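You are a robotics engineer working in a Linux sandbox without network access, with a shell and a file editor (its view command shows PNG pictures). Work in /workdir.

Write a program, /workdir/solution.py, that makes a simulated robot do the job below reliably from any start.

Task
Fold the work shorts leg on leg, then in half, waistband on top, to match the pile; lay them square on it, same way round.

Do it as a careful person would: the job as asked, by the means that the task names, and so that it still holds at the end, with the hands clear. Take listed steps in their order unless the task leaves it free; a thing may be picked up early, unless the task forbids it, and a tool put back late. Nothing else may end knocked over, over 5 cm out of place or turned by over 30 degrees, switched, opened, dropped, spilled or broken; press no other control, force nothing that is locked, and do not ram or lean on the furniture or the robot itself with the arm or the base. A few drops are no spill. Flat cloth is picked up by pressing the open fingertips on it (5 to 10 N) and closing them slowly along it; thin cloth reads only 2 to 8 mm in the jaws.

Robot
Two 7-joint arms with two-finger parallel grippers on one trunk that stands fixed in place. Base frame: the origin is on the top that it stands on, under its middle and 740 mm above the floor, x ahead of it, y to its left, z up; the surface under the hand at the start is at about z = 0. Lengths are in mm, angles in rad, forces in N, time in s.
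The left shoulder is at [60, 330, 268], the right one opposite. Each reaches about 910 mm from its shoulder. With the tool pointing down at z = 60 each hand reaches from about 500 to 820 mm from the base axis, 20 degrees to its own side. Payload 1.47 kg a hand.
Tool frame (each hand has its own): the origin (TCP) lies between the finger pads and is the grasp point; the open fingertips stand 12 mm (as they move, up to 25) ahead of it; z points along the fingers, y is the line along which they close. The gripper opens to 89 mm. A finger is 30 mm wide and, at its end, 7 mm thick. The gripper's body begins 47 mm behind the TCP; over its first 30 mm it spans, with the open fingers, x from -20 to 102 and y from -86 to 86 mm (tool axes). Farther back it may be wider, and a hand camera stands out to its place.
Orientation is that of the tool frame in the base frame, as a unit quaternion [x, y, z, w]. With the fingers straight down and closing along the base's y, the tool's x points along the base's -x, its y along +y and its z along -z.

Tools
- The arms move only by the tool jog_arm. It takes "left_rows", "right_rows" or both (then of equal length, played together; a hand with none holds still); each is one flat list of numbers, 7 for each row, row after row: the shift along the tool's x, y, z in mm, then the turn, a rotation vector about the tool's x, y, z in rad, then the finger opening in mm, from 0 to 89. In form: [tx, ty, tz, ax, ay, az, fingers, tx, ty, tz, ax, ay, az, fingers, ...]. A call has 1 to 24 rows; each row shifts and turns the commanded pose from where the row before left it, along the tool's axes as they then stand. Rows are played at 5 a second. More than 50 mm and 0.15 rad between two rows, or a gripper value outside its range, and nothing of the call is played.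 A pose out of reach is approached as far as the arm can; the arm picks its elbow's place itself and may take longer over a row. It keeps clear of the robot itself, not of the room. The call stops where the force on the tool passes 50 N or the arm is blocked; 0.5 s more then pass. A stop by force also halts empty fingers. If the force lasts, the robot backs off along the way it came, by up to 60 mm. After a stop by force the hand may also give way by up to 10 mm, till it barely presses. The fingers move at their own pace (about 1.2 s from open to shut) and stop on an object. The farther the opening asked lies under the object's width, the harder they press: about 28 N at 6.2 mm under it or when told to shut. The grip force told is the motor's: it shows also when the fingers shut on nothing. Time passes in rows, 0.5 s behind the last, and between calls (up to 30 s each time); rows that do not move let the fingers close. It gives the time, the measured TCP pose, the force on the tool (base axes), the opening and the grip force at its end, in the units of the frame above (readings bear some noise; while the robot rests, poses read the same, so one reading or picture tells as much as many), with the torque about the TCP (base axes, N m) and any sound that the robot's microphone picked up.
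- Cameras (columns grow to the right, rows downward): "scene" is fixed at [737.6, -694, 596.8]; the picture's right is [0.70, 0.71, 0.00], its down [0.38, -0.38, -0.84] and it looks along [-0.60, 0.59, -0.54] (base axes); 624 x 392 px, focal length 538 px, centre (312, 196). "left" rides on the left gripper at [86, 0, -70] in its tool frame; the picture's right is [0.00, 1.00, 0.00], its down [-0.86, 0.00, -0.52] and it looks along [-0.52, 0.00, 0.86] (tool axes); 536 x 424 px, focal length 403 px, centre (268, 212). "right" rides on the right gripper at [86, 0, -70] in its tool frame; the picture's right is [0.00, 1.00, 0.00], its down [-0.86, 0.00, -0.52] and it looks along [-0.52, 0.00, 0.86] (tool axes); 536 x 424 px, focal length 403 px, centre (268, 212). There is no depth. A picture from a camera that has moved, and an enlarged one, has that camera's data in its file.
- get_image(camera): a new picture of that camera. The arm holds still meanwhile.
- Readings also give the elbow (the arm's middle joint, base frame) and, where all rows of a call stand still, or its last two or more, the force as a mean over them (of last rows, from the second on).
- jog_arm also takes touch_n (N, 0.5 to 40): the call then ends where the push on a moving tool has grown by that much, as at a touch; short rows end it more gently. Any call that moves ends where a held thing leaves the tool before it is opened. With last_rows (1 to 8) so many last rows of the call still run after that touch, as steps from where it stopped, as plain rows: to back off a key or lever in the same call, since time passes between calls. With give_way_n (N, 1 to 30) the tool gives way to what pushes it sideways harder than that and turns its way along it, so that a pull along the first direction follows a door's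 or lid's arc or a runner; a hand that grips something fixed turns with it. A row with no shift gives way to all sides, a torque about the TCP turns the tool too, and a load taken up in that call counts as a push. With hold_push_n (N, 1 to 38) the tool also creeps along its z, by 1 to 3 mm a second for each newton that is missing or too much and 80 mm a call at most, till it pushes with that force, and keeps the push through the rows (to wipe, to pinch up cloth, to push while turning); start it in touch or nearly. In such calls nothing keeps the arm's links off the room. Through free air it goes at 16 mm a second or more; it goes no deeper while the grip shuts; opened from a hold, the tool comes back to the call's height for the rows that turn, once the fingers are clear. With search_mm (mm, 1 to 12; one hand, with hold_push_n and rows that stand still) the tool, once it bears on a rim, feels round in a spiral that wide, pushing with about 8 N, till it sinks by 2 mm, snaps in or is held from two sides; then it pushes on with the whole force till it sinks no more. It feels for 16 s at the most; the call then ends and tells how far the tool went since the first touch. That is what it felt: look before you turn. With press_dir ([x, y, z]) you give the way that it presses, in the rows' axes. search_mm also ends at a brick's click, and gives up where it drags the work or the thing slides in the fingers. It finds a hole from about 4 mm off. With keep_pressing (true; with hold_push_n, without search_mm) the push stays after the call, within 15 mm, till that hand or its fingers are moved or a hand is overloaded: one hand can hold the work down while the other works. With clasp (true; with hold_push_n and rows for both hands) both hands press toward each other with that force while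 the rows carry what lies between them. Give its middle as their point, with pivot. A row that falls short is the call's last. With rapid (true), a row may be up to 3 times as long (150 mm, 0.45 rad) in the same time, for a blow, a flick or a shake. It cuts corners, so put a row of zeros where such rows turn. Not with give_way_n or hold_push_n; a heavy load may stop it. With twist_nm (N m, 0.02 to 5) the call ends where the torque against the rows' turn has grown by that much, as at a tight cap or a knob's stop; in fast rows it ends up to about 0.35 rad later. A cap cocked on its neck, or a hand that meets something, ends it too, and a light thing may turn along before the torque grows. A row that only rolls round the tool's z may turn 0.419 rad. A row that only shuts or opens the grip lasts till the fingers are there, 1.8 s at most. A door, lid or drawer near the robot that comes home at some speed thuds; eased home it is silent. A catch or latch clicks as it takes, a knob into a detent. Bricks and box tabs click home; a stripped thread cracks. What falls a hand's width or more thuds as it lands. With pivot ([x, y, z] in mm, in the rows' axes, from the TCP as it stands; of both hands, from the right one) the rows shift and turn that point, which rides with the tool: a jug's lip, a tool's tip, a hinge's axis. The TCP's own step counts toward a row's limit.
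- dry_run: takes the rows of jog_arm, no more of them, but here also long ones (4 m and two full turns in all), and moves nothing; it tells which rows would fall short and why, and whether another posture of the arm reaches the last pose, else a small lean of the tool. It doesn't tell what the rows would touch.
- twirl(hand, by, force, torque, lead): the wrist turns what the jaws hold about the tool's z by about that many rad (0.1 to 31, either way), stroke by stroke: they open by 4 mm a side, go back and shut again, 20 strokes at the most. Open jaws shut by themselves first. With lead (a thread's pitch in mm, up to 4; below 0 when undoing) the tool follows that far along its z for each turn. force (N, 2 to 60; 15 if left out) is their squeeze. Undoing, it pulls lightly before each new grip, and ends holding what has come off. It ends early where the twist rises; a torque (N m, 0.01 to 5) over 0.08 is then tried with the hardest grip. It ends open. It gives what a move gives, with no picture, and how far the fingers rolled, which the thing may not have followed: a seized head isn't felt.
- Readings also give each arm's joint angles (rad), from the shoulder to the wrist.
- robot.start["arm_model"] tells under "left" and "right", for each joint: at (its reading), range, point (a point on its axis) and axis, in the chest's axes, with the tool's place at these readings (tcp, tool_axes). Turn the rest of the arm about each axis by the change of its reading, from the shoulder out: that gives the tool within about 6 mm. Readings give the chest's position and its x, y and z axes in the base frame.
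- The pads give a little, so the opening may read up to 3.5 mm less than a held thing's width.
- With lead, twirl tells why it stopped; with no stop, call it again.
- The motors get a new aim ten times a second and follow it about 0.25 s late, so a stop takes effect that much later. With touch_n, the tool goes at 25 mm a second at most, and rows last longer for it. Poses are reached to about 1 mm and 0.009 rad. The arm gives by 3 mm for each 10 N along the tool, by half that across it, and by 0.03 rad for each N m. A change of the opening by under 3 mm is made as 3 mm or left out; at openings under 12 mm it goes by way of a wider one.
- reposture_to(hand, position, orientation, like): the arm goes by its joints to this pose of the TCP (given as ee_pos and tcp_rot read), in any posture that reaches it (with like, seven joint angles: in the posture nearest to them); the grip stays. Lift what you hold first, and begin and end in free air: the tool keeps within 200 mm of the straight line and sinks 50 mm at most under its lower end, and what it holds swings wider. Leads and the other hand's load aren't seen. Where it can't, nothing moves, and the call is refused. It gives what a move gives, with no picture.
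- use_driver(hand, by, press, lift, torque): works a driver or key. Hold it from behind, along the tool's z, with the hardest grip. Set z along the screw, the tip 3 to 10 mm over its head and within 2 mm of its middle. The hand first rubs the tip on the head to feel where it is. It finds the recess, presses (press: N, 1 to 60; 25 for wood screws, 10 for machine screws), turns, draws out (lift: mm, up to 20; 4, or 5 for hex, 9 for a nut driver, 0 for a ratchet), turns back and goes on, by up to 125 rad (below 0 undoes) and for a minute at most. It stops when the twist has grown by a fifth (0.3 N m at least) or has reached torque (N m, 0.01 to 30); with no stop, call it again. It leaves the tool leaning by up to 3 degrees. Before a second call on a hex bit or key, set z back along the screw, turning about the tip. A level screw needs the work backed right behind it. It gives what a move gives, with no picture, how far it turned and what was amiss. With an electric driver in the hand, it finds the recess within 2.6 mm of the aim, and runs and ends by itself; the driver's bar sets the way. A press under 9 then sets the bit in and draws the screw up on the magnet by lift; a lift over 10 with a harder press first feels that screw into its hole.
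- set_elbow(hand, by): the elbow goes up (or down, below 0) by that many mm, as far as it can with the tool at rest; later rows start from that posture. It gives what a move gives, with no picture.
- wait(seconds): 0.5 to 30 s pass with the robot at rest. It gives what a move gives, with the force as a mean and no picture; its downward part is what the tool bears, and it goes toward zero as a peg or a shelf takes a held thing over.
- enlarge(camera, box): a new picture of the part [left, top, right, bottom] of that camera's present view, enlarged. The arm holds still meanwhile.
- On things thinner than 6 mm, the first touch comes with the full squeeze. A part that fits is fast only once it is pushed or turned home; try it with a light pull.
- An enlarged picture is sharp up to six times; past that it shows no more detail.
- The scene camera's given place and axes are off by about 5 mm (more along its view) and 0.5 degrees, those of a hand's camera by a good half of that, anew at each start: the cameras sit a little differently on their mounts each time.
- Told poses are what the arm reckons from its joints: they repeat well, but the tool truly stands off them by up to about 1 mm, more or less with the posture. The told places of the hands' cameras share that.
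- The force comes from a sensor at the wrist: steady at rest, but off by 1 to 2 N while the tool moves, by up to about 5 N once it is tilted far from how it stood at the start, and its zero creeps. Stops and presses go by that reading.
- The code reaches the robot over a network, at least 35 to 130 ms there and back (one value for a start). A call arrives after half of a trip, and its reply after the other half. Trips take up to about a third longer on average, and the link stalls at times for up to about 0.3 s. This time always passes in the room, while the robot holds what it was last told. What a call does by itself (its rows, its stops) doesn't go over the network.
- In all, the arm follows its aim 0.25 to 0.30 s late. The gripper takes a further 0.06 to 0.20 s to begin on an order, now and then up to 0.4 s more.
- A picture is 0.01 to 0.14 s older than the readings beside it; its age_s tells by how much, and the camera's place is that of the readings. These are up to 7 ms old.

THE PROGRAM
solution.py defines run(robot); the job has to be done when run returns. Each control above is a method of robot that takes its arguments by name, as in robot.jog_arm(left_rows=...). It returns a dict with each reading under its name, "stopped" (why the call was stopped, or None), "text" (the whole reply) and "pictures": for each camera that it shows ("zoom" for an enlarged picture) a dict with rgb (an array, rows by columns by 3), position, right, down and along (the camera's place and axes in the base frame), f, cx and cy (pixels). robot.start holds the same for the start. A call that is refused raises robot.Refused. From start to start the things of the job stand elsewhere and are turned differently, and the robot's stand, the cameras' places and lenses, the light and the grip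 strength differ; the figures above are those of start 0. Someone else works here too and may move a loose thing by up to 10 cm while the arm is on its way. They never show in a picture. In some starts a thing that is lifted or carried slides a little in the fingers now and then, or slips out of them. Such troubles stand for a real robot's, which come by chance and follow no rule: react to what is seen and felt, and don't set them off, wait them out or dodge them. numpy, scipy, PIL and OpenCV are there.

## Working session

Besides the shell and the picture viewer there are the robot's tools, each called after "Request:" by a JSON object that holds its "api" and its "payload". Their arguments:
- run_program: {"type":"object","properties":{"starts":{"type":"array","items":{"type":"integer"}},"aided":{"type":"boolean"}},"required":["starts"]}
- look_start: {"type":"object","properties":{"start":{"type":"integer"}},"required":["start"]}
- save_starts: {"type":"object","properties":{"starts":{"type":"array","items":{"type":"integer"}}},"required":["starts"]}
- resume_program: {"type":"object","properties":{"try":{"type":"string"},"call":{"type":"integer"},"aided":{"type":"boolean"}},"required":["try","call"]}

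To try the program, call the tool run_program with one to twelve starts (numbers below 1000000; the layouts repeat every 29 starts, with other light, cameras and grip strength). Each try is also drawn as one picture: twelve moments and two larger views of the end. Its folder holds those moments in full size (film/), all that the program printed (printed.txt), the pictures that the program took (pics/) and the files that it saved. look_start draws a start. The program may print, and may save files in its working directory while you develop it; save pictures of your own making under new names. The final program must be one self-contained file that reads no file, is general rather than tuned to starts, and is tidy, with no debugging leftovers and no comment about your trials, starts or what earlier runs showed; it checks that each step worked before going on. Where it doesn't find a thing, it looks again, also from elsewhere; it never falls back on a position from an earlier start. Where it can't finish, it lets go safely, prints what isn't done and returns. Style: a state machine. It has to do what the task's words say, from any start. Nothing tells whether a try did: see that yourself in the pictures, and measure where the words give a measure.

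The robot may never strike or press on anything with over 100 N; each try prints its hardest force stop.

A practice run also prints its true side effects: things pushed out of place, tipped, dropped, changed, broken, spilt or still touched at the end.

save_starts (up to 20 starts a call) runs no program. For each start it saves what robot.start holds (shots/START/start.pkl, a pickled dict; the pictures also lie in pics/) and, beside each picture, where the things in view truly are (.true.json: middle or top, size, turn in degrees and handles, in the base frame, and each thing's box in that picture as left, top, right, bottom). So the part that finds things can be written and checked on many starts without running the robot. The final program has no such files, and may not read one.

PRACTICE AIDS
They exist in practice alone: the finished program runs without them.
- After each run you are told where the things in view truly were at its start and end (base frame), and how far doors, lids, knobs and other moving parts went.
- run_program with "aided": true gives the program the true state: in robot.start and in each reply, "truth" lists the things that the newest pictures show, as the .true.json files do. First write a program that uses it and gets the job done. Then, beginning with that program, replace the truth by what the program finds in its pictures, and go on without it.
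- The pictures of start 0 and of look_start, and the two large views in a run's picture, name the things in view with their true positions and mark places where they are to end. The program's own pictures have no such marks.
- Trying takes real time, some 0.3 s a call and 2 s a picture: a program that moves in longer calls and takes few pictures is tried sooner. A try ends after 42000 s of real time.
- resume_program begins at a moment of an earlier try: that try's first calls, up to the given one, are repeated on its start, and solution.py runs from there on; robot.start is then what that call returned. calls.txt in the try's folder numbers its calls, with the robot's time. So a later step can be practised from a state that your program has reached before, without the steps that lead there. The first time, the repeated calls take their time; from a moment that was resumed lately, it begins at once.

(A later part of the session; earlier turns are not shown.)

View /workdir/dev/m0.png

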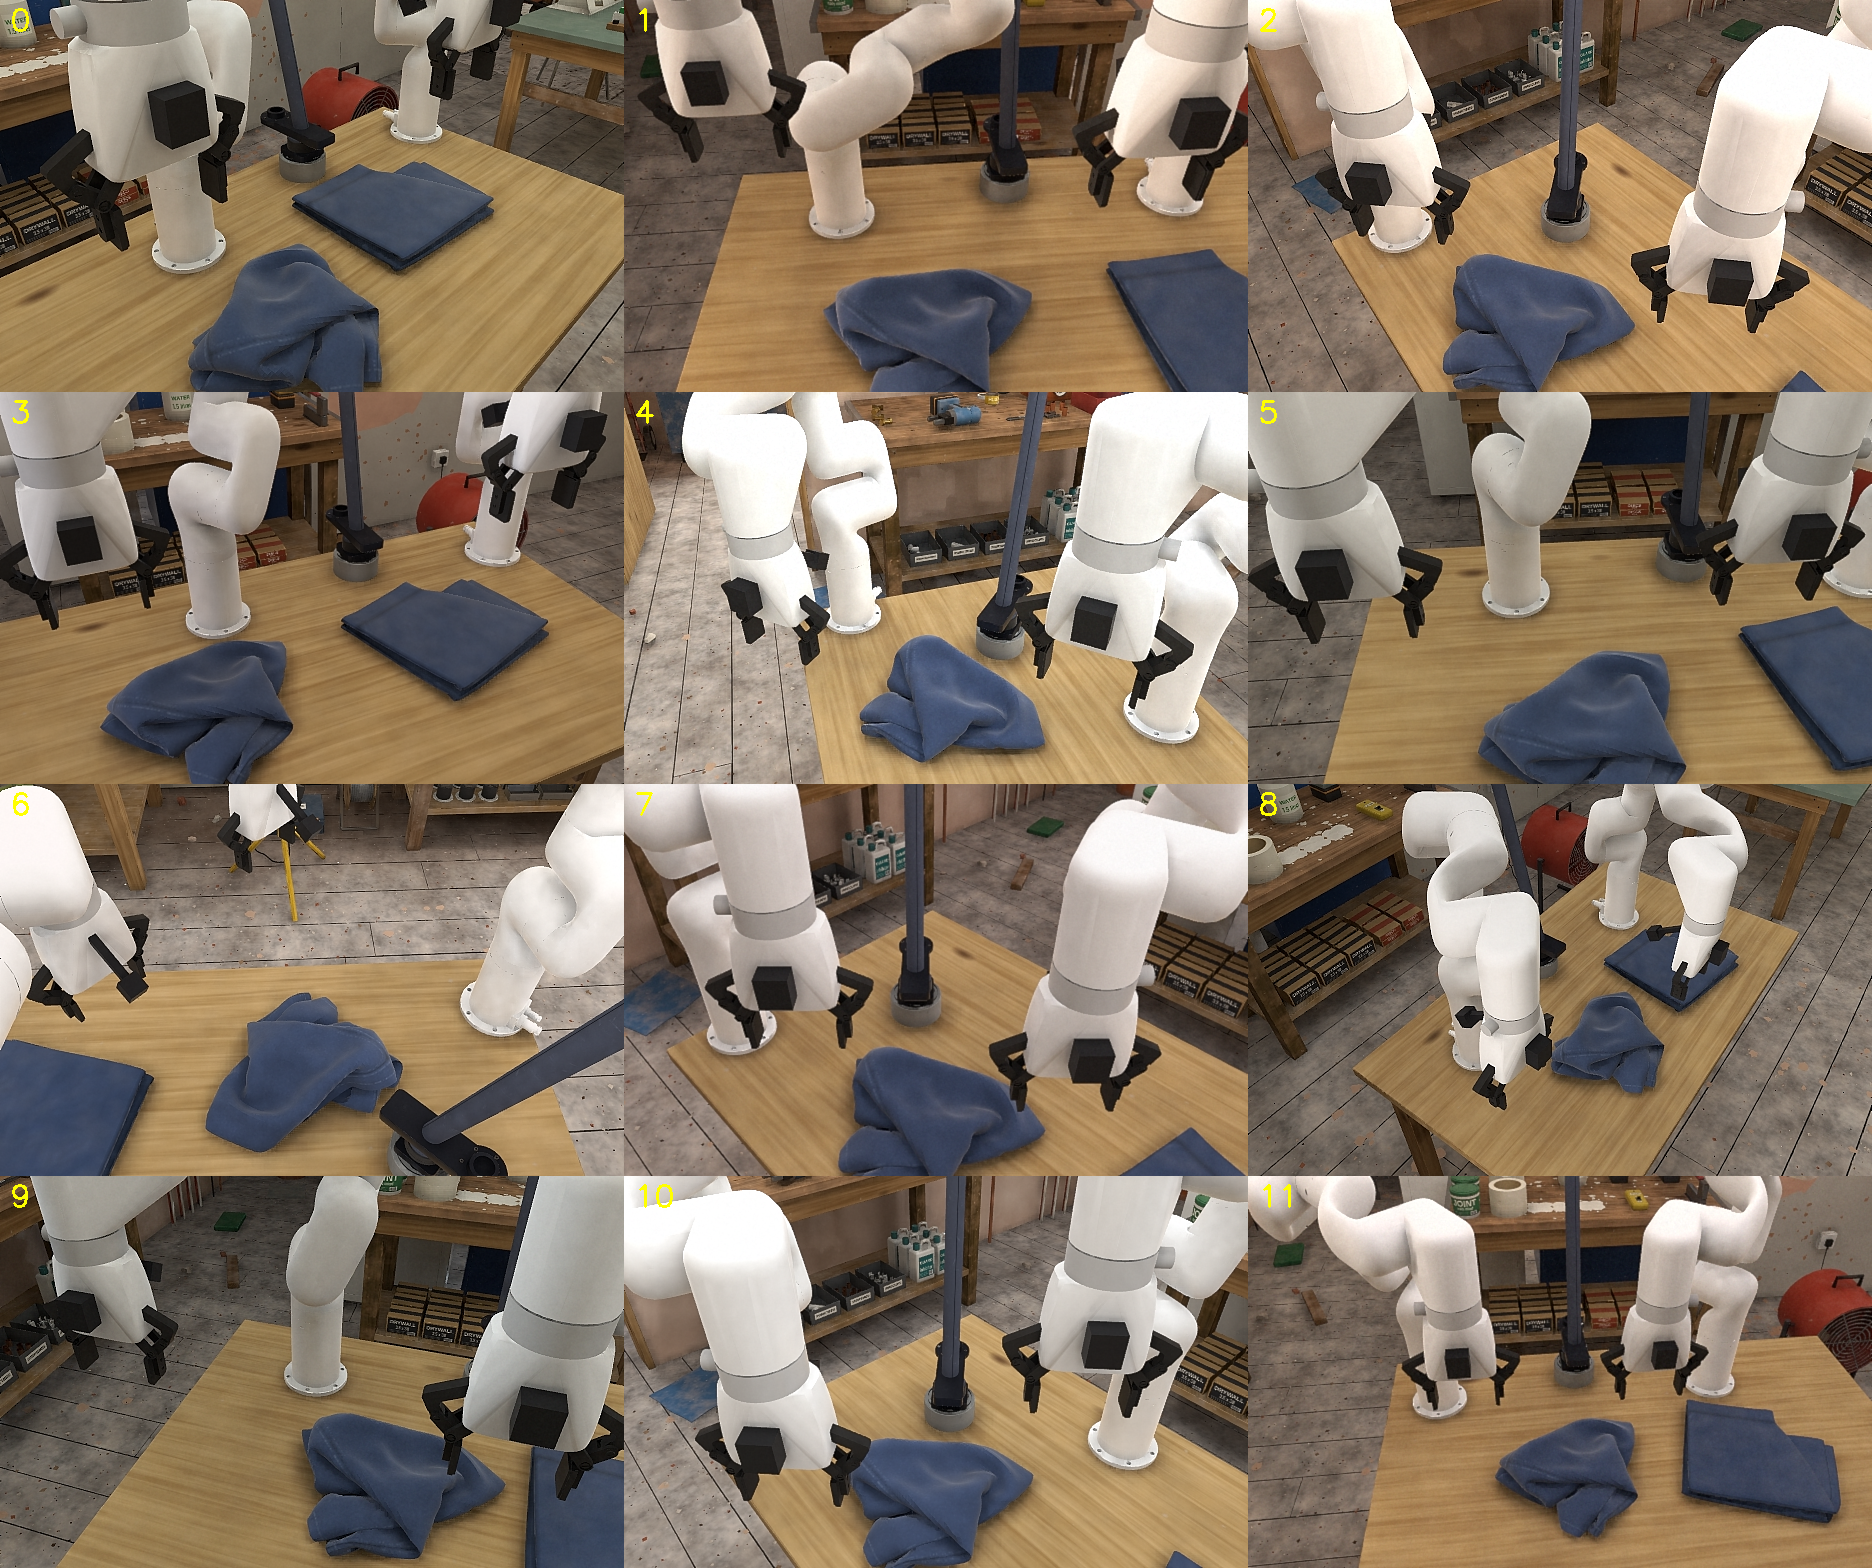

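View /workdir/dev/m1.png

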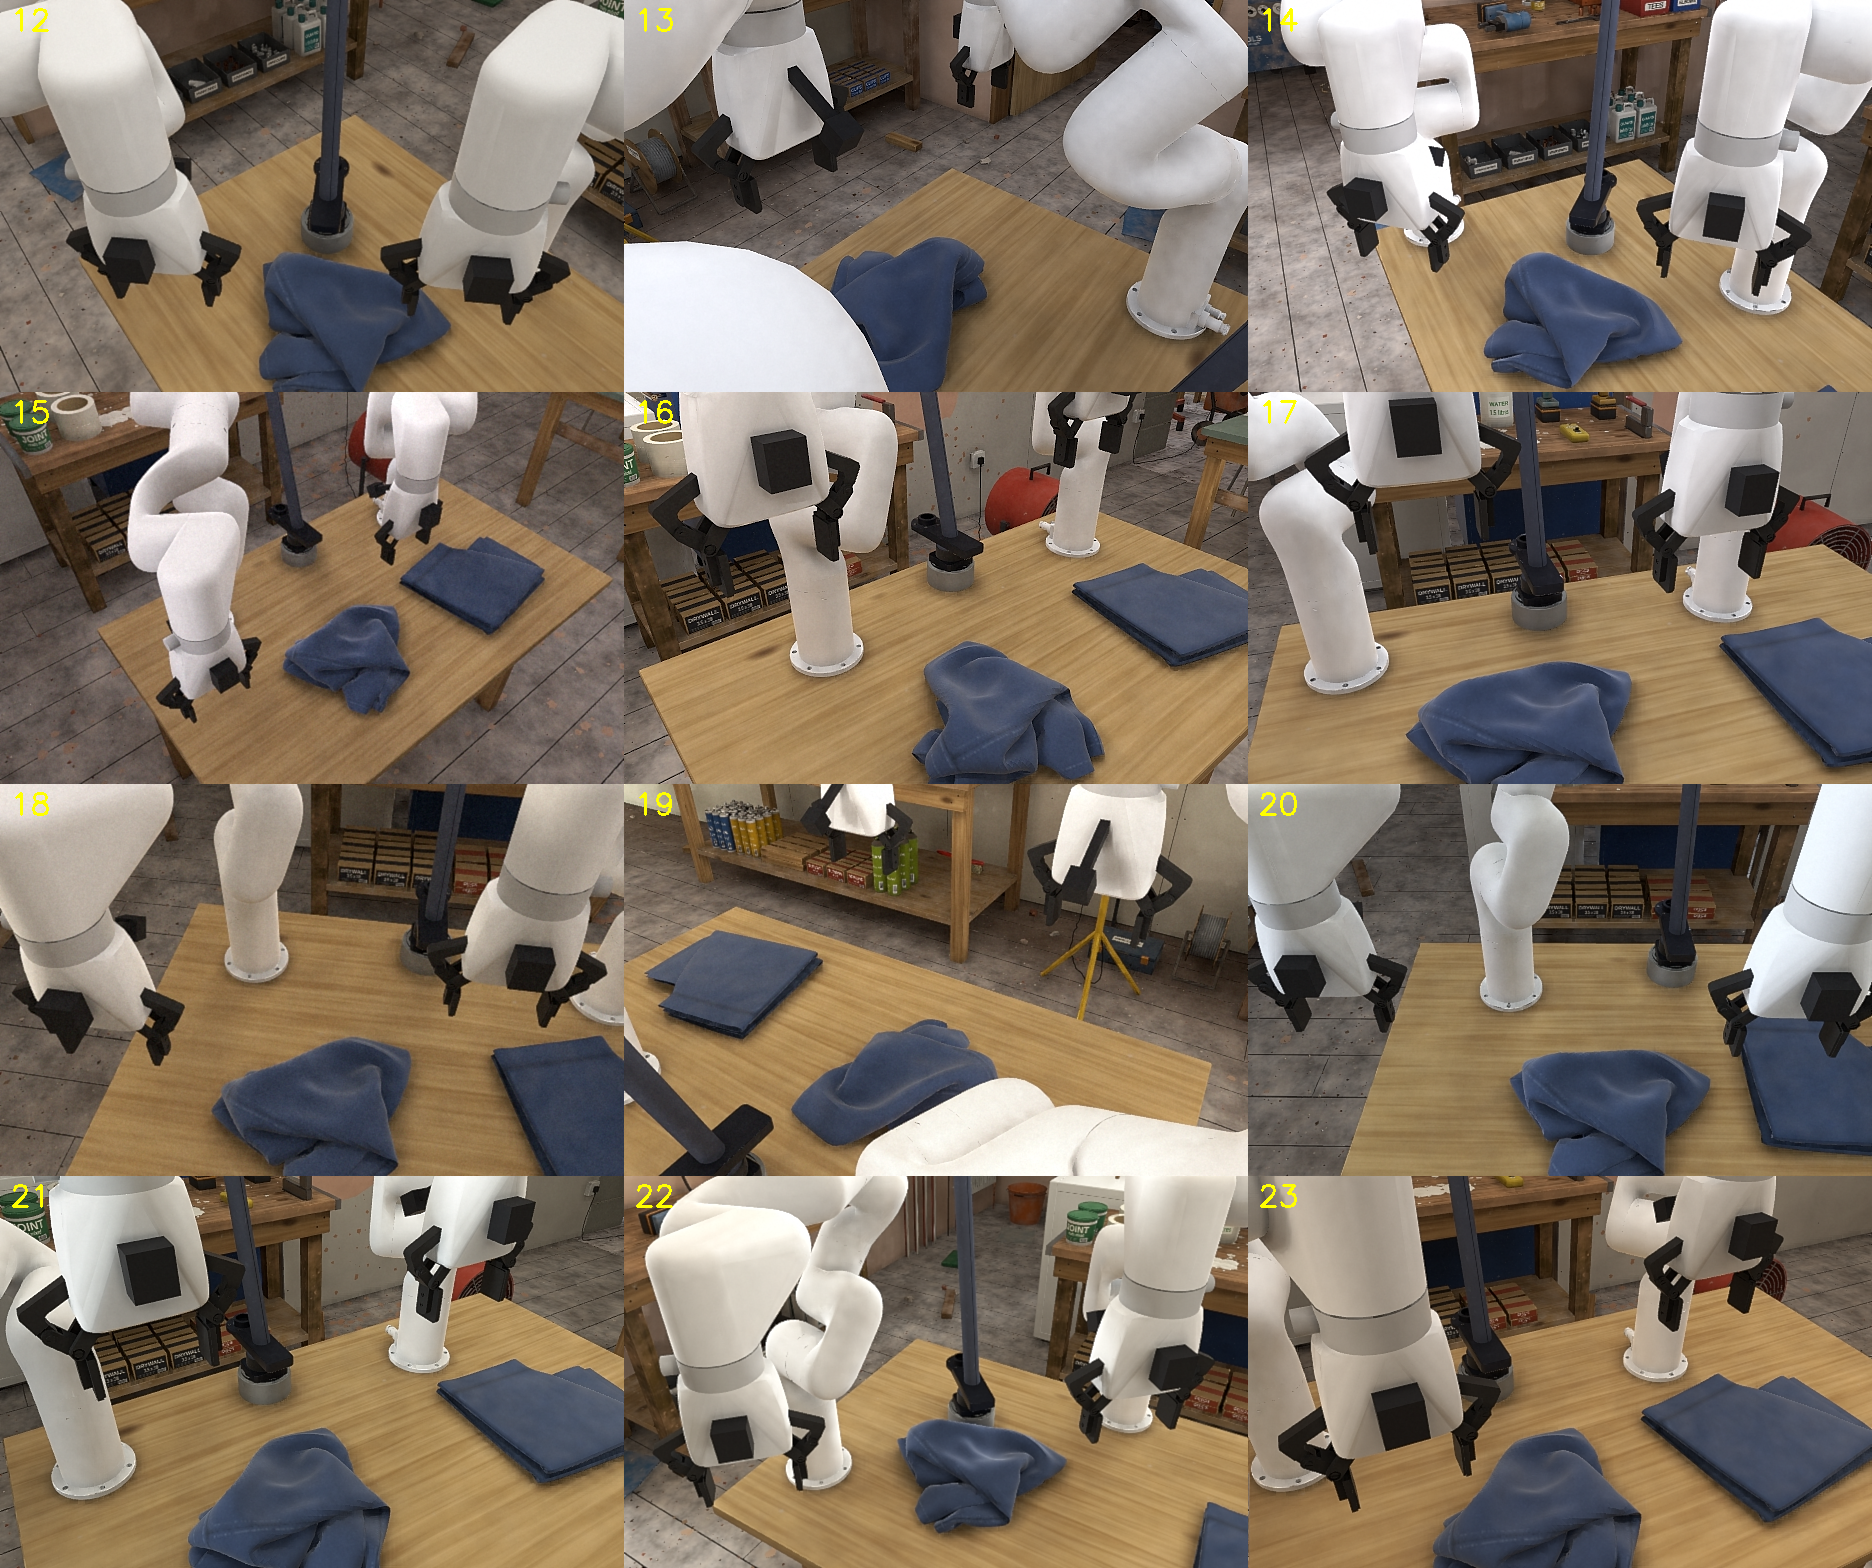

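```bash
cd /workdir; cat > dev/base.py <<'E'
import time
import numpy as np
import cv2
from scipy.spatial.transform import Rotation as Rot

HANDS = ("left", "right")
DOWN = np.diag([-1.0, 1.0, -1.0])
CAM_AT = np.array([86.0, 0.0, -70.0])
CAM_TILT = np.arctan2(0.518, 0.8555)

def rz(a): return Rot.from_rotvec([0, 0, a]).as_matrix()
def ry(a): return Rot.from_rotvec([0, a, 0]).as_matrix()
def rx(a): return Rot.from_rotvec([a, 0, 0]).as_matrix()
def tool(yaw=0.0, pitch=0.0, roll=0.0):
    return rz(yaw) @ ry(pitch) @ rx(roll) @ DOWN

class Arms:
    def __init__(s, robot):
        s.r = robot
        s.last = robot.start
        s.p = {}; s.R = {}; s.g = {}
        for h in HANDS:
            s.sync(h)
            s.g[h] = 89.0 if s.last[h + "_width"] > 85 else (0.0 if s.last[h + "_width"] < 15 else s.last[h + "_width"])
    def sync(s, h):
        s.p[h] = np.array(s.last[h + "_ee_pos"], float)
        s.R[h] = Rot.from_quat(s.last[h + "_tcp_rot"]).as_matrix()
    def rows(s, h, path):
        p, R = s.p[h], s.R[h]
        out = []
        for q, Q, g in path:
            out += list(R.T @ (q - p)) + list(Rot.from_matrix(R.T @ Q).as_rotvec()) + [g]
            p, R = q, Q
        return [round(float(v), 5) for v in out]
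    def play(s, paths, **kw):
        n = len(next(iter(paths.values())))
        for i in range(0, n, 24):
            a = {h + "_rows": s.rows(h, pa[i:i + 24]) for h, pa in paths.items()}
            s.last = s.r.jog_arm(**a, **kw)
            for h, pa in paths.items():
                s.p[h], s.R[h], s.g[h] = pa[i:i + 24][-1]
            if s.last["stopped"] or 'hold_push_n' in kw:
                for h in paths: s.sync(h)
                if s.last["stopped"]:
                    print("stopped:", s.last["stopped"])
                    return False
        return True
    def move(s, step=45.0, turn=0.14, hold=0, **kw):
        goals = {h: kw.pop(h) for h in HANDS if h in kw}
        n = 1; G = {}
        for h, g in goals.items():
            q = s.p[h] if g[0] is None else np.array(g[0], float)
            Q = s.R[h] if len(g) < 2 or g[1] is None else g[1]
            w = s.g[h] if len(g) < 3 else g[2]
            rv = Rot.from_matrix(s.R[h].T @ Q).as_rotvec()
            G[h] = q, rv, w
            n = max(n, int(np.ceil(np.linalg.norm(q - s.p[h]) / step)), int(np.ceil(np.linalg.norm(rv) / turn)))
        ts = [(i + 1) / n for i in range(n)] + [1.0] * hold
        return s.play({h: [(s.p[h] + (q - s.p[h]) * t, s.R[h] @ Rot.from_rotvec(rv * t).as_matrix(), w) for t in ts] for h, (q, rv, w) in G.items()}, **kw)
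    def show(s, tag=""):
        L = s.last
        print(tag, "t", L["clock"], *[f"{h} {L[h+'_ee_pos']} err {np.round(np.array(L[h+'_ee_pos'])-s.p[h],1)} w {L[h+'_width']} F {L[h+'_wrist_force']} |" for h in HANDS])
    def look_pose(s, cam, yaw=0.0, lean=0.0):
        R = tool(yaw, CAM_TILT - lean)
        return np.array(cam, float) - R @ CAM_AT, R
E
cat > dev/e1.py <<'E'
def run(robot):
    A = Arms(robot)
    T = robot.start["truth"]; print(T)
    th = T["things"] if isinstance(T, dict) else T
    heap = [t for t in th if t["name"].startswith("blue")][0]["centre"]
    pile = [t for t in th if t["name"].startswith("folded")][0]["centre"]
    t0 = time.time()
    A.move(right=A.look_pose([heap[0], heap[1], 480], lean=0.0), left=A.look_pose([pile[0], pile[1], 480], lean=0.0)); A.show()
    print(A.last["text"], list(A.last.keys()), list(A.last["pictures"].keys()), time.time() - t0)
    for h in HANDS:
        t0 = time.time()
        r = robot.get_image(camera=h); print(r["text"], time.time() - t0)
        t0 = time.time()
        r = robot.enlarge(camera=h, box=[90, 60, 446, 364]); print(r["text"], time.time() - t0, {k: (v.shape if k == "rgb" else v) for k, v in r["pictures"]["zoom"].items()})
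        r = robot.enlarge(camera=h, box=[0, 0, 536, 424]); print({k: (v.shape if k == "rgb" else v) for k, v in r["pictures"]["zoom"].items()})
        for b in ([90, 60, 268, 212], [268, 60, 446, 212], [90, 212, 268, 364], [268, 212, 446, 364]):
            r = robot.enlarge(camera=h, box=b)
E
cat dev/base.py dev/e1.py > solution.py
```

```text
(no output)
```

Request:
{"api": "run_program", "payload": {"starts": [1], "aided": true}}

```text
start 1: the program ran to its end; ended at 3 s after 15 calls; force stops 0; side effects: none; picture: runs/004_start1/film.png
truly, at the start (base frame, mm): blue work shorts middle [353.0, -201.0, 27.0], its own corners (two of the hem, then the upper outer ends) [[324.0, -150.0, 2.0], [288.0, -269.0, 1.0], [304.0, -214.0, 13.0], [269.0, -170.0, 1.0]], the middle of its top edge [282.0, -324.0, 34.0], 24% lying open; folded work shorts middle [372.0, 300.0, 24.0], turned 95.0 degrees; folded work shorts middle [391.0, 301.0, 8.0], turned 92.0 degrees
truly, at the end (base frame, mm): blue work shorts middle [353.0, -201.0, 27.0], its own corners (two of the hem, then the upper outer ends) [[324.0, -150.0, 2.0], [288.0, -269.0, 1.0], [304.0, -214.0, 13.0], [269.0, -170.0, 1.0]], the middle of its top edge [282.0, -324.0, 34.0], 24% lying open; folded work shorts middle [372.0, 300.0, 24.0], turned 95.0 degrees; folded work shorts middle [391.0, 301.0, 8.0], turned 92.0 degrees
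p_rot: [0.0, 0.963, -0.001, -0.268]
left_wrist_force: [0.3, 0.2, -0.5]
left_wrist_torque: [-0.03, 0.07, 0.03]
left_width: 88.9
left_gripper_force: 0.0
left_joint angles: [-0.227, 0.054, 0.298, 1.546, 0.028, 2.084, -3.06]
left_elbow: [128.0, 330.0, 558.1]
right_ee_pos: [389.8, -200.9, 375.4]
right_tcp_rot: [-0.001, 0.963, -0.002, -0.269]
right_wrist_force: [0.0, -0.2, 0.0]
right_wrist_torque: [0.02, 0.01, -0.01]
right_width: 88.9
right_gripper_force: 0.1
right_joint angles: [-1.77, -0.927, 1.208, 1.468, 0.651, 2.423, 2.644]
right_elbow: [152.1, -120.9, 459.0]
left joints allow a turn about the tool's z of: [0.0, -6.109]
right joints allow a turn about the tool's z of: [0.698, -6.283]
chest position: [0.0, 0.0, 268.0]
chest axes: [[1.0, 0.0001, 0.0], [-0.0001, 1.0, 0.0], [0.0, 0.0, 1.0]] ['stopped', 'text', 'clock', 'left_ee_pos', 'left_tcp_rot', 'left_wrist_force', 'left_wrist_torque', 'left_width', 'left_gripper_force', 'left_joint angles', 'left_elbow', 'right_ee_pos', 'right_tcp_rot', 'right_wrist_force', 'right_wrist_torque', 'right_width', 'right_gripper_force', 'right_joint angles', 'right_elbow', "left joints allow a turn about the tool's z of", "right joints allow a turn about the tool's z of", 'chest position', 'chest axes', 'truth', 'pictures'] [] 1.3775787353515625
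taken 0.37136292457580566
1.39 times; it has an f, cx and cy of its own 0.3035304546356201 {'position': array([370.9, 300.1, 480.8]), 'right': array([-0.002 ,  1.    , -0.0013]), 'down': array([1.    , 0.002 , 0.0016]), 'along': array([ 0.0016, -0.0013, -1.    ]), 'f': 561.8, 'cx': 268.0, 'cy': 212.0, 'age_s': 0.025, 'rgb': (424, 536, 3)}
{'position': array([370.9, 300.2, 480.7]), 'right': array([-0.0021,  1.    , -0.0013]), 'down': array([1.    , 0.0021, 0.0014]), 'along': array([ 0.0014, -0.0013, -1.    ]), 'f': 402.8, 'cx': 268.0, 'cy': 212.0, 'age_s': 0.042, 'rgb': (424, 536, 3)}
taken 0.3176257610321045
1.39 times; it has an f, cx and cy of its own 0.2963094711303711 {'position': array([ 351. , -200.2,  479.9]), 'right': array([-0.0034,  1.    , -0.0013]), 'down': array([ 1.0e+00,  3.4e-03, -3.0e-04]), 'along': array([-3.0e-04, -1.3e-03, -1.0e+00]), 'f': 561.8, 'cx': 268.0, 'cy': 212.0, 'age_s': 0.033, 'rgb': (424, 536, 3)}
{'position': array([ 351. , -200.3,  479.9]), 'right': array([-0.0033,  1.    , -0.0012]), 'down': array([ 1.0e+00,  3.3e-03, -3.0e-04]), 'along': array([-3.0e-04, -1.2e-03, -1.0e+00]), 'f': 402.8, 'cx': 268.0, 'cy': 212.0, 'age_s': 0.05, 'rgb': (424, 536, 3)}
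```

```bash
cd /workdir; ls -R runs/004_start1 | head -60; cat runs/004_start1/calls.txt | cut -c1-200; head -c 1500 runs/004_start1/printed.txt
```

```text
runs/004_start1:
calls.txt
film
film.png
pics
printed.txt
solution.py

runs/004_start1/film:
00_0s.png
01_0s.png
02_0s.png
03_0s.png
04_0s.png
05_0s.png
06_3s.png
07_3s.png
08_3s.png
09_3s.png
10_3s.png
11_3s.png

runs/004_start1/pics:
000_left.json
000_left.png
000_right.json
000_right.png
000_scene.json
000_scene.png
002_left.json
002_left.png
003_zoom.json
003_zoom.png
004_zoom.json
004_zoom.png
005_zoom.json
005_zoom.png
006_zoom.json
006_zoom.png
007_zoom.json
007_zoom.png
008_zoom.json
008_zoom.png
009_right.json
009_right.png
010_zoom.json
010_zoom.png
011_zoom.json
011_zoom.png
012_zoom.json
012_zoom.png
013_zoom.json
013_zoom.png
014_zoom.json
014_zoom.png
015_zoom.json
015_zoom.png
1 2.3 s jog_arm
2 2.4 s get_image
3 2.4 s enlarge
4 2.5 s enlarge
5 2.5 s enlarge
6 2.5 s enlarge
7 2.6 s enlarge
8 2.6 s enlarge
9 2.7 s get_image
10 2.7 s enlarge
11 2.8 s enlarge
12 2.8 s enlarge
13 2.9 s enlarge
14 2.9 s enlarge
15 3.0 s enlarge
[{'name': 'blue work shorts', 'centre': [353.0, -201.0, 27.0], 'corners': [[308.0, -12.0, 6.0], [232.0, -85.0, 2.0], [311.0, -346.0, 28.0], [509.0, -226.0, 2.0]], 'top_z': 85.0, 'own_corners': [[324.0, -150.0, 2.0], [288.0, -269.0, 1.0], [304.0, -214.0, 13.0], [269.0, -170.0, 1.0]], 'lies_open': 0.24, 'neck': [282.0, -324.0, 34.0]}, {'name': 'folded work shorts', 'centre': [372.0, 300.0, 24.0], 'size': [317.0, 278.0, 16.0], 'yaw': 95.0, 'tilt': 0, 'foot_top_z': [16.0, 32.0]}, {'name': 'folded work shorts', 'centre': [391.0, 301.0, 8.0], 'size': [317.0, 278.0, 16.0], 'yaw': 92.0, 'tilt': 0, 'foot_top_z': [-3.0, 18.0]}]
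 t 2.3 left [408.7, 299.8, 375.4] err [-0.6 -0.2 -0.2] w 88.9 F [0.3, 0.2, -0.5] | right [389.8, -200.9, 375.4] err [-0.5  0.1 -0.2] w 88.9 F [0.0, -0.2, 0.0] |
clock: 2.3
left_ee_pos: [408.7, 299.8, 375.4]
left_tcp_rot: [0.0, 0.963, -0.001, -0.268]
left_wrist_force: [0.3, 0.2, -0.5]
left_wrist_torque: [-0.03, 0.07, 0.03]
left_width: 88.9
left_gripper_force: 0.0
left_joint angles: [-0.227, 0.054, 0.298, 1.546, 0.028, 2.084, -3.06]
left_elbow: [128.0, 330.0, 558.1]
right_ee_pos: [389.8, -200.9, 375.4]
right_tcp_rot: [-0.001, 0.963, -0.002, -0.269]
right_wrist_force: [0.0, -0.2, 0.0]
right_wrist_torque: [0.02, 0.01, -0.01]
right_width: 88.9
right_gripper_force: 0.1
right_joint angles: [-1.77, -0.927, 1.208, 1.468, 0.651, 2.423, 2.644]
right_elbow: [152.1, -120.9, 459.0]
left joints allow a turn about the tool's z of: [0.0, -6.109]
right joints allow a turn about t
```

View /workdir/runs/004_start1/film.png

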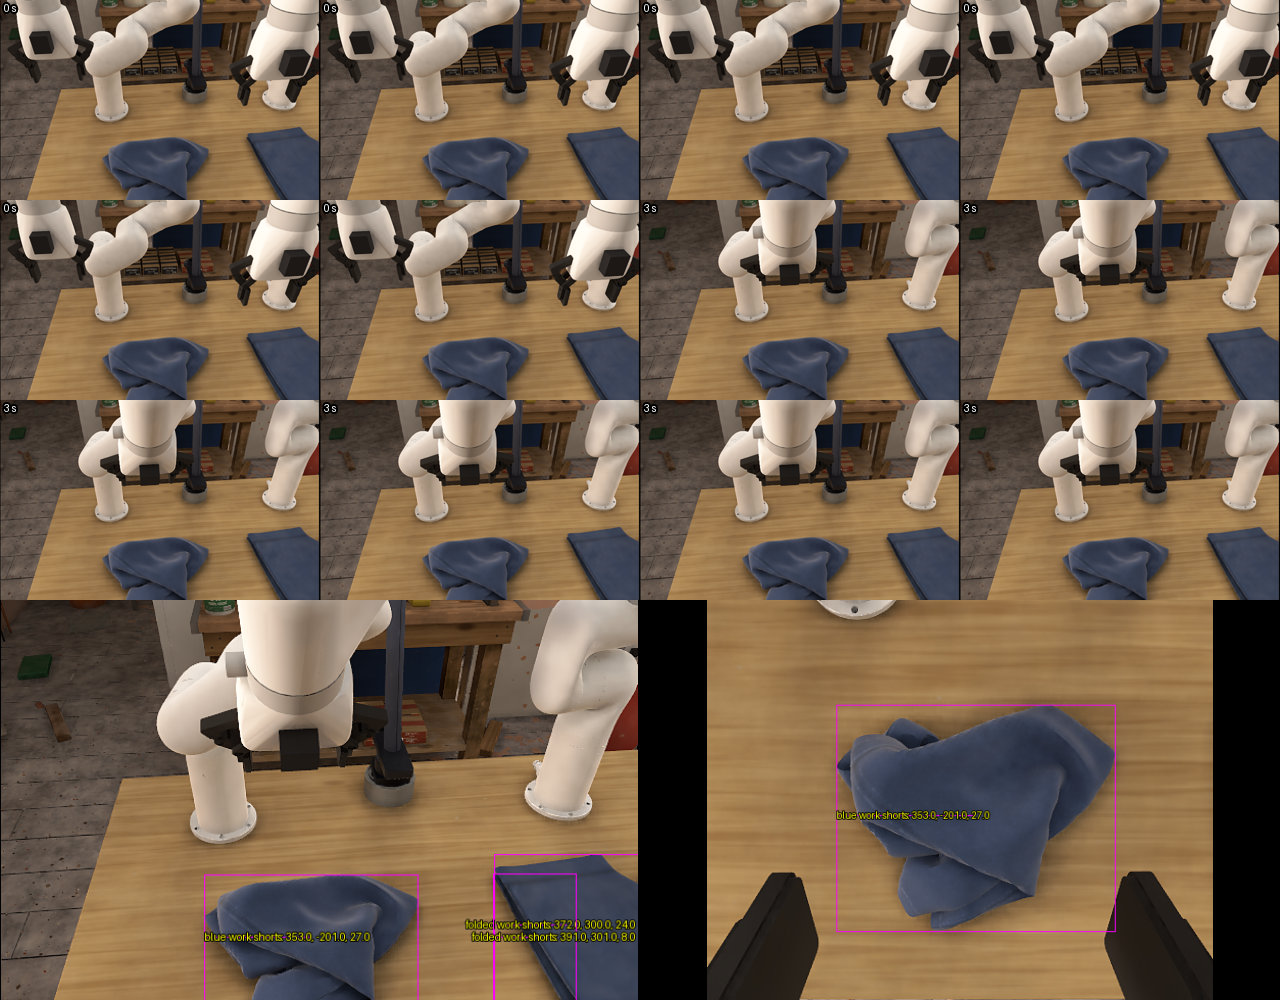

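```bash
cd /workdir; cat > dev/mm.py <<'E'
import sys,cv2,numpy as np
# usage: mm.py out cols scale files...
out,cols,sc=sys.argv[1],int(sys.argv[2]),float(sys.argv[3])
ims=[]
for f in sys.argv[4:]:
    im=cv2.imread(f); im=cv2.resize(im,None,fx=sc,fy=sc,interpolation=cv2.INTER_AREA if sc<1 else cv2.INTER_CUBIC)
    cv2.putText(im,f.split('/')[-1][:-4],(3,14),0,0.45,(0,255,255),1); ims.append(im)
H=max(i.shape[0] for i in ims);W=max(i.shape[1] for i in ims)
ims=[cv2.copyMakeBorder(i,0,H-i.shape[0],0,W-i.shape[1],0) for i in ims]
while len(ims)%cols: ims.append(np.zeros_like(ims[0]))
cv2.imwrite(out,np.vstack([np.hstack(ims[k:k+cols]) for k in range(0,len(ims),cols)]))
E
P=runs/004_start1/pics; python3 dev/mm.py dev/a.png 2 1 $P/005_zoom.png $P/006_zoom.png $P/007_zoom.png $P/008_zoom.png;  python3 dev/mm.py dev/b.png 2 1 $P/012_zoom.png $P/013_zoom.png $P/014_zoom.png $P/015_zoom.png
```

```text
(no output)
```

View /workdir/dev/a.png

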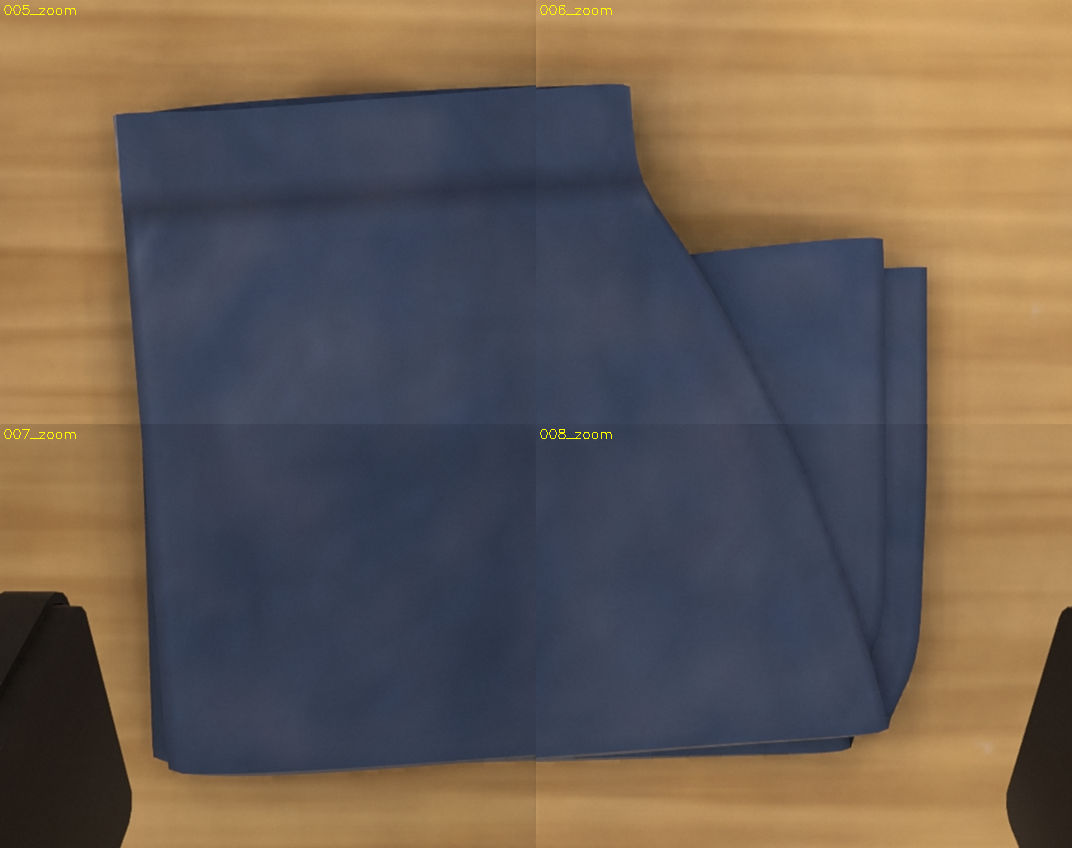

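View /workdir/dev/b.png

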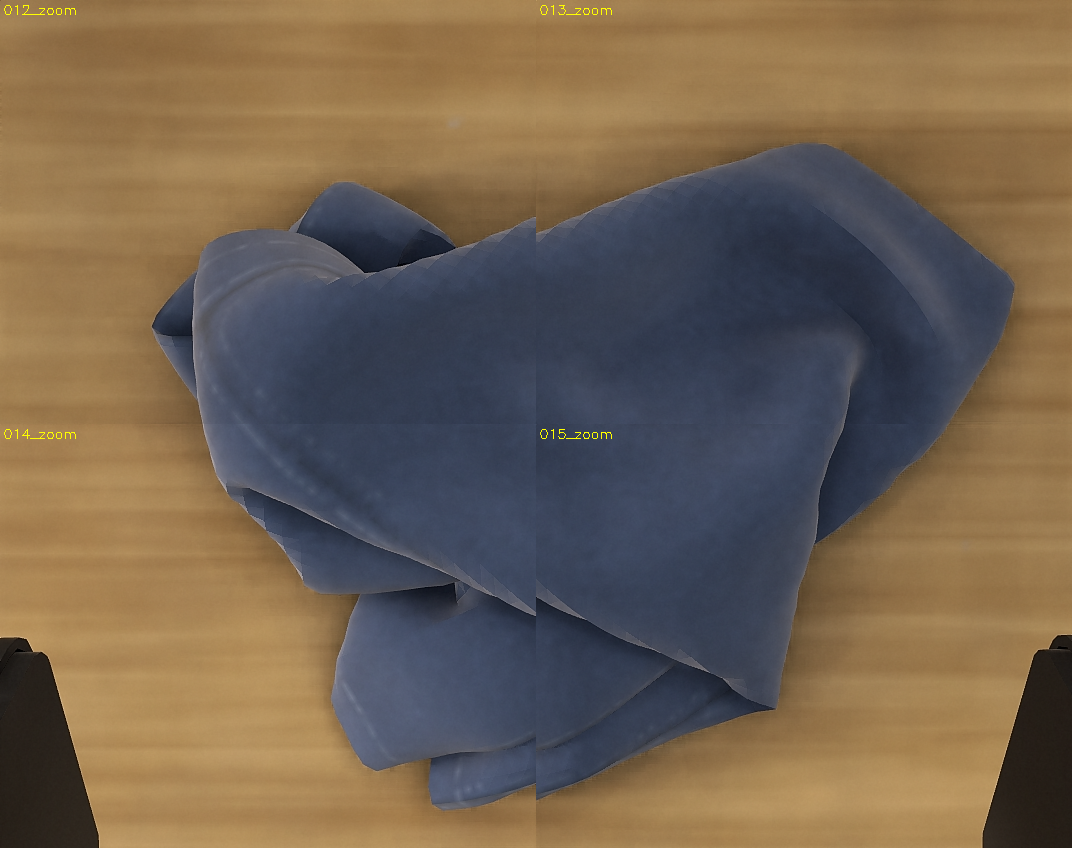

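```bash
cd /workdir; cat >> dev/base.py <<'E'

def truth(A):
    th = A.last["truth"]
    s = [t for t in th if t["name"].startswith("blue")]
    return s[0] if s else None
def cam_pose(cam, target, roll=0.0, up=(0, 0, 1.0)):
    """tool pose that puts the hand camera at cam looking at target; picture's down = up vector (fingers above)"""
    a = np.array(target, float) - cam; a /= np.linalg.norm(a)
    d = np.array(up, float) - a * (a @ np.array(up, float)); d /= np.linalg.norm(d)
    r = np.cross(d, a)
    C = np.stack([r, d, a], 1) @ rz(roll)
    s_, c_ = np.sin(CAM_TILT), np.cos(CAM_TILT)
    Ct = np.array([[0, 1, 0], [-c_, 0, -s_], [-s_, 0, c_]]).T
    R = C @ Ct.T
    return np.array(cam, float) - R @ CAM_AT, R
E
python3 - <<'E'
exec(open('/workdir/dev/base.py').read())
s_, c_ = np.sin(CAM_TILT), np.cos(CAM_TILT)
Ct = np.array([[0, 1, 0], [-c_, 0, -s_], [-s_, 0, c_]]).T
print(np.linalg.det(Ct), DOWN@Ct)
import pickle
s=pickle.load(open('/workdir/shots/0/start.pkl','rb'))
p=s['pictures']['left'];print(np.cross(p['right'],p['down']),p['along'])
p=s['pictures']['scene'];print(np.cross(p['right'],p['down']),p['along'])
E
```

```text
1.0 [[ 0.          0.85541265  0.51794711]
 [ 1.          0.          0.        ]
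 [ 0.          0.51794711 -0.85541265]]
[ 5.178e-01  2.229e-04 -8.556e-01] [ 5.178e-01  2.000e-04 -8.556e-01]
[-0.59813217  0.59106861 -0.54116253] [-0.5981  0.5911 -0.5412]
```

```bash
cd /workdir; cat > dev/e2.py <<'E'
def run(robot):
    A = Arms(robot)
    c = np.array(truth(A)["centre"])
    t0 = time.time()
    A.move(right=([c[0], c[1], 150], tool(np.pi/2)), left=([350, 330, 350], tool(np.pi/2))); A.show()
    A.move(right=([c[0], c[1], 10],), step=10, touch_n=5); A.show()
    print(A.last["text"])
    print(time.time() - t0)
    robot.get_image(camera="right"); robot.get_image(camera="scene")
    A.move(right=(None, None, 0), hold=8); A.show()
    print(A.last["text"])
    robot.get_image(camera="right"); robot.get_image(camera="scene")
    print(time.time() - t0)
    A.move(right=([c[0], c[1], 300],), step=30); A.show()
    robot.get_image(camera="right"); robot.get_image(camera="scene")
    A.move(right=([c[0], c[1], 600],), step=30); A.show()
    print(time.time() - t0)
    A.move(left=cam_pose(np.array([c[0], c[1] + 650, 330]), [c[0], c[1], 300])); A.show()
    robot.get_image(camera="right"); robot.get_image(camera="scene"); A.last = robot.get_image(camera="left")
    print(truth(A))
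    print(time.time() - t0)
E
cat dev/base.py dev/e2.py > solution.py
```

```text
(no output)
```

Request:
{"api": "run_program", "payload": {"starts": [1], "aided": true}}

```text
start 1: the program ran to its end; ended at 24 s after 15 calls; force stops 0; side effects: work shorts is still touched; picture: runs/005_start1/film.png
truly, at the start (base frame, mm): blue work shorts middle [353.0, -201.0, 27.0], its own corners (two of the hem, then the upper outer ends) [[324.0, -150.0, 2.0], [288.0, -269.0, 1.0], [304.0, -214.0, 13.0], [269.0, -170.0, 1.0]], the middle of its top edge [282.0, -324.0, 34.0], 24% lying open; folded work shorts middle [372.0, 300.0, 24.0], turned 95.0 degrees; folded work shorts middle [391.0, 301.0, 8.0], turned 92.0 degrees
truly, at the end (base frame, mm): blue work shorts middle [350.0, -203.0, 486.0], its own corners (two of the hem, then the upper outer ends) [[319.0, -143.0, 261.0], [330.0, -251.0, 327.0], [342.0, -214.0, 534.0], [336.0, -185.0, 451.0]], the middle of its top edge [298.0, -295.0, 512.0], 15% lying open; folded work shorts middle [372.0, 300.0, 24.0], turned 95.0 degrees; folded work shorts middle [391.0, 301.0, 8.0], turned 92.0 degrees

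right_wrist_force: [-0.3, 0.8, 2.8]
right_wrist_torque: [-0.02, -0.04, 0.01]
right_width: 89.3
right_gripper_force: 1.0
right_joint angles: [-1.016, -1.009, 1.574, 2.669, 1.295, 1.073, 1.1]
right_elbow: [-26.1, -91.9, 423.9]
right joints allow a turn about the tool's z of: [0.524, -4.887]
chest position: [0.0, 0.0, 268.0]
chest axes: [[1.0, 0.0, 0.0], [0.0, 1.0, 0.0], [0.0, 0.0, 1.0]]
stopped in row 13 (right hand): the force on the tool changed by as much as was asked; the commanded pose now lies on the row's line, as far along as the tool got
24.97508144378662
 t 13.6 left [350.1, 329.9, 349.7] err [ 0.1 -0.1 -0.3] w 88.9 F [-0.2, 0.4, 0.1] | right [355.7, -198.9, 40.9] err [2.5 1.9 7.8] w 13.7 F [-4.1, 2.3, 24.1] |
clock: 13.6
left_ee_pos: [350.1, 329.9, 349.7]
left_tcp_rot: [0.708, -0.707, -0.001, -0.001]
left_wrist_force: [-0.2, 0.4, 0.1]
left_mean force: [-0.16, 0.29, 0.21]
left_wrist_torque: [-0.06, -0.04, 0.01]
left_width: 88.9
left_gripper_force: 0.1
left_joint angles: [0.03, -0.634, -0.017, 2.251, -0.014, 1.525, -1.553]
left_elbow: [-71.0, 335.0, 534.9]
right_ee_pos: [355.7, -198.9, 40.9]
right_tcp_rot: [-0.707, 0.707, -0.004, 0.003]
right_wrist_force: [-4.1, 2.3, 24.1]
right_mean force: [-1.24, 1.65, 18.11]
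right_wrist_torque: [-0.23, 0.03, -0.01]
right_width: 13.7
right_gripper_force: 26.5
right_joint angles: [-0.998, -1.009, 1.546, 2.665, 1.272, 1.079, 1.115]
right_elbow: [-30.0, -94.0, 424.9]
right joints allow a turn about the tool's z of: [0.524, -4.887]
chest position: [-0.1, 0.0, 268.0]
chest axes: [[1.0, 0.0, 0.0003], [0.0, 1.0, -0.0002], [-0.0003, 0.0002, 1.0]]
95.03920006752014
 t 16.1 left [350.2, 329.9, 349.6] err [ 0.2 -0.1 -0.4] w 88.9 F [-0.1, 0.3, 0.2] | right [352.6, -201.6, 299.7] err [-0.4 -0.6 -0.3] w 9.9 F [0.2, 0.2, -2.4] |
 t 19.6 left [350.2, 329.9, 349.6] err [ 0.2 -0.1 -0.4] w 88.9 F [-0.1, 0.4, 0.3] | right [353.3, -200.4, 598.9] err [ 0.3  0.6 -1.1] w 9.9 F [0.0, 0.1, -2.6] |
142.62144207954407
 t 24.0 left [353.3, 339.0, 360.7] err [ 0.3 -4.  -1.8] w 88.9 F [-0.6, 0.5, -0.7] | right [353.2, -200.4, 599.0] err [ 0.2  0.6 -1. ] w 9.9 F [0.0, -0.1, -2.5] |
{'name': 'blue work shorts', 'centre': [350.0, -203.0, 486.0], 'corners': [[442.0, -98.0, 322.0], [241.0, -122.0, 381.0], [320.0, -325.0, 495.0], [415.0, -268.0, 542.0]], 'top_z': 611.0, 'own_corners': [[319.0, -143.0, 261.0], [330.0, -251.0, 327.0], [342.0, -214.0, 534.0], [336.0, -185.0, 451.0]], 'lies_open': 0.15, 'neck': [298.0, -295.0, 512.0]}
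169.8151569366455
```

```bash
cd /workdir; P=runs/005_start1/pics; cat runs/005_start1/calls.txt; python3 dev/mm.py dev/a.png 3 0.8 $(ls $P/*.png | grep -v 000_); head -5 runs/005_start1/printed.txt | cut -c1-300
```

```text
1 3.0 s jog_arm
2 8.7 s jog_arm
3 8.8 s get_image
4 8.8 s get_image
5 13.6 s jog_arm
6 13.6 s get_image
7 13.7 s get_image
8 16.1 s jog_arm
9 16.1 s get_image
10 16.2 s get_image
11 19.6 s jog_arm
12 24.0 s jog_arm
13 24.0 s get_image
14 24.1 s get_image
15 24.1 s get_image
 t 3.0 left [349.8, 330.3, 349.4] err [-0.2  0.3 -0.6] w 88.9 F [-0.1, 0.1, 0.1] | right [352.6, -200.8, 149.6] err [-0.4  0.2 -0.4] w 88.9 F [-0.2, -0.1, -0.3] |
stopped: stopped in row 13 (right hand): the force on the tool changed by as much as was asked; the commanded pose now lies on the row's line, as far along as the tool got
 t 8.7 left [350.2, 329.9, 349.6] err [ 0.2 -0.1 -0.4] w 88.9 F [-0.2, 0.4, 0.2] | right [353.2, -200.8, 33.1] err [0. 0. 0.] w 89.3 F [-0.3, 0.8, 2.8] |
clock: 8.7
left_ee_pos: [350.2, 329.9, 349.6]
```

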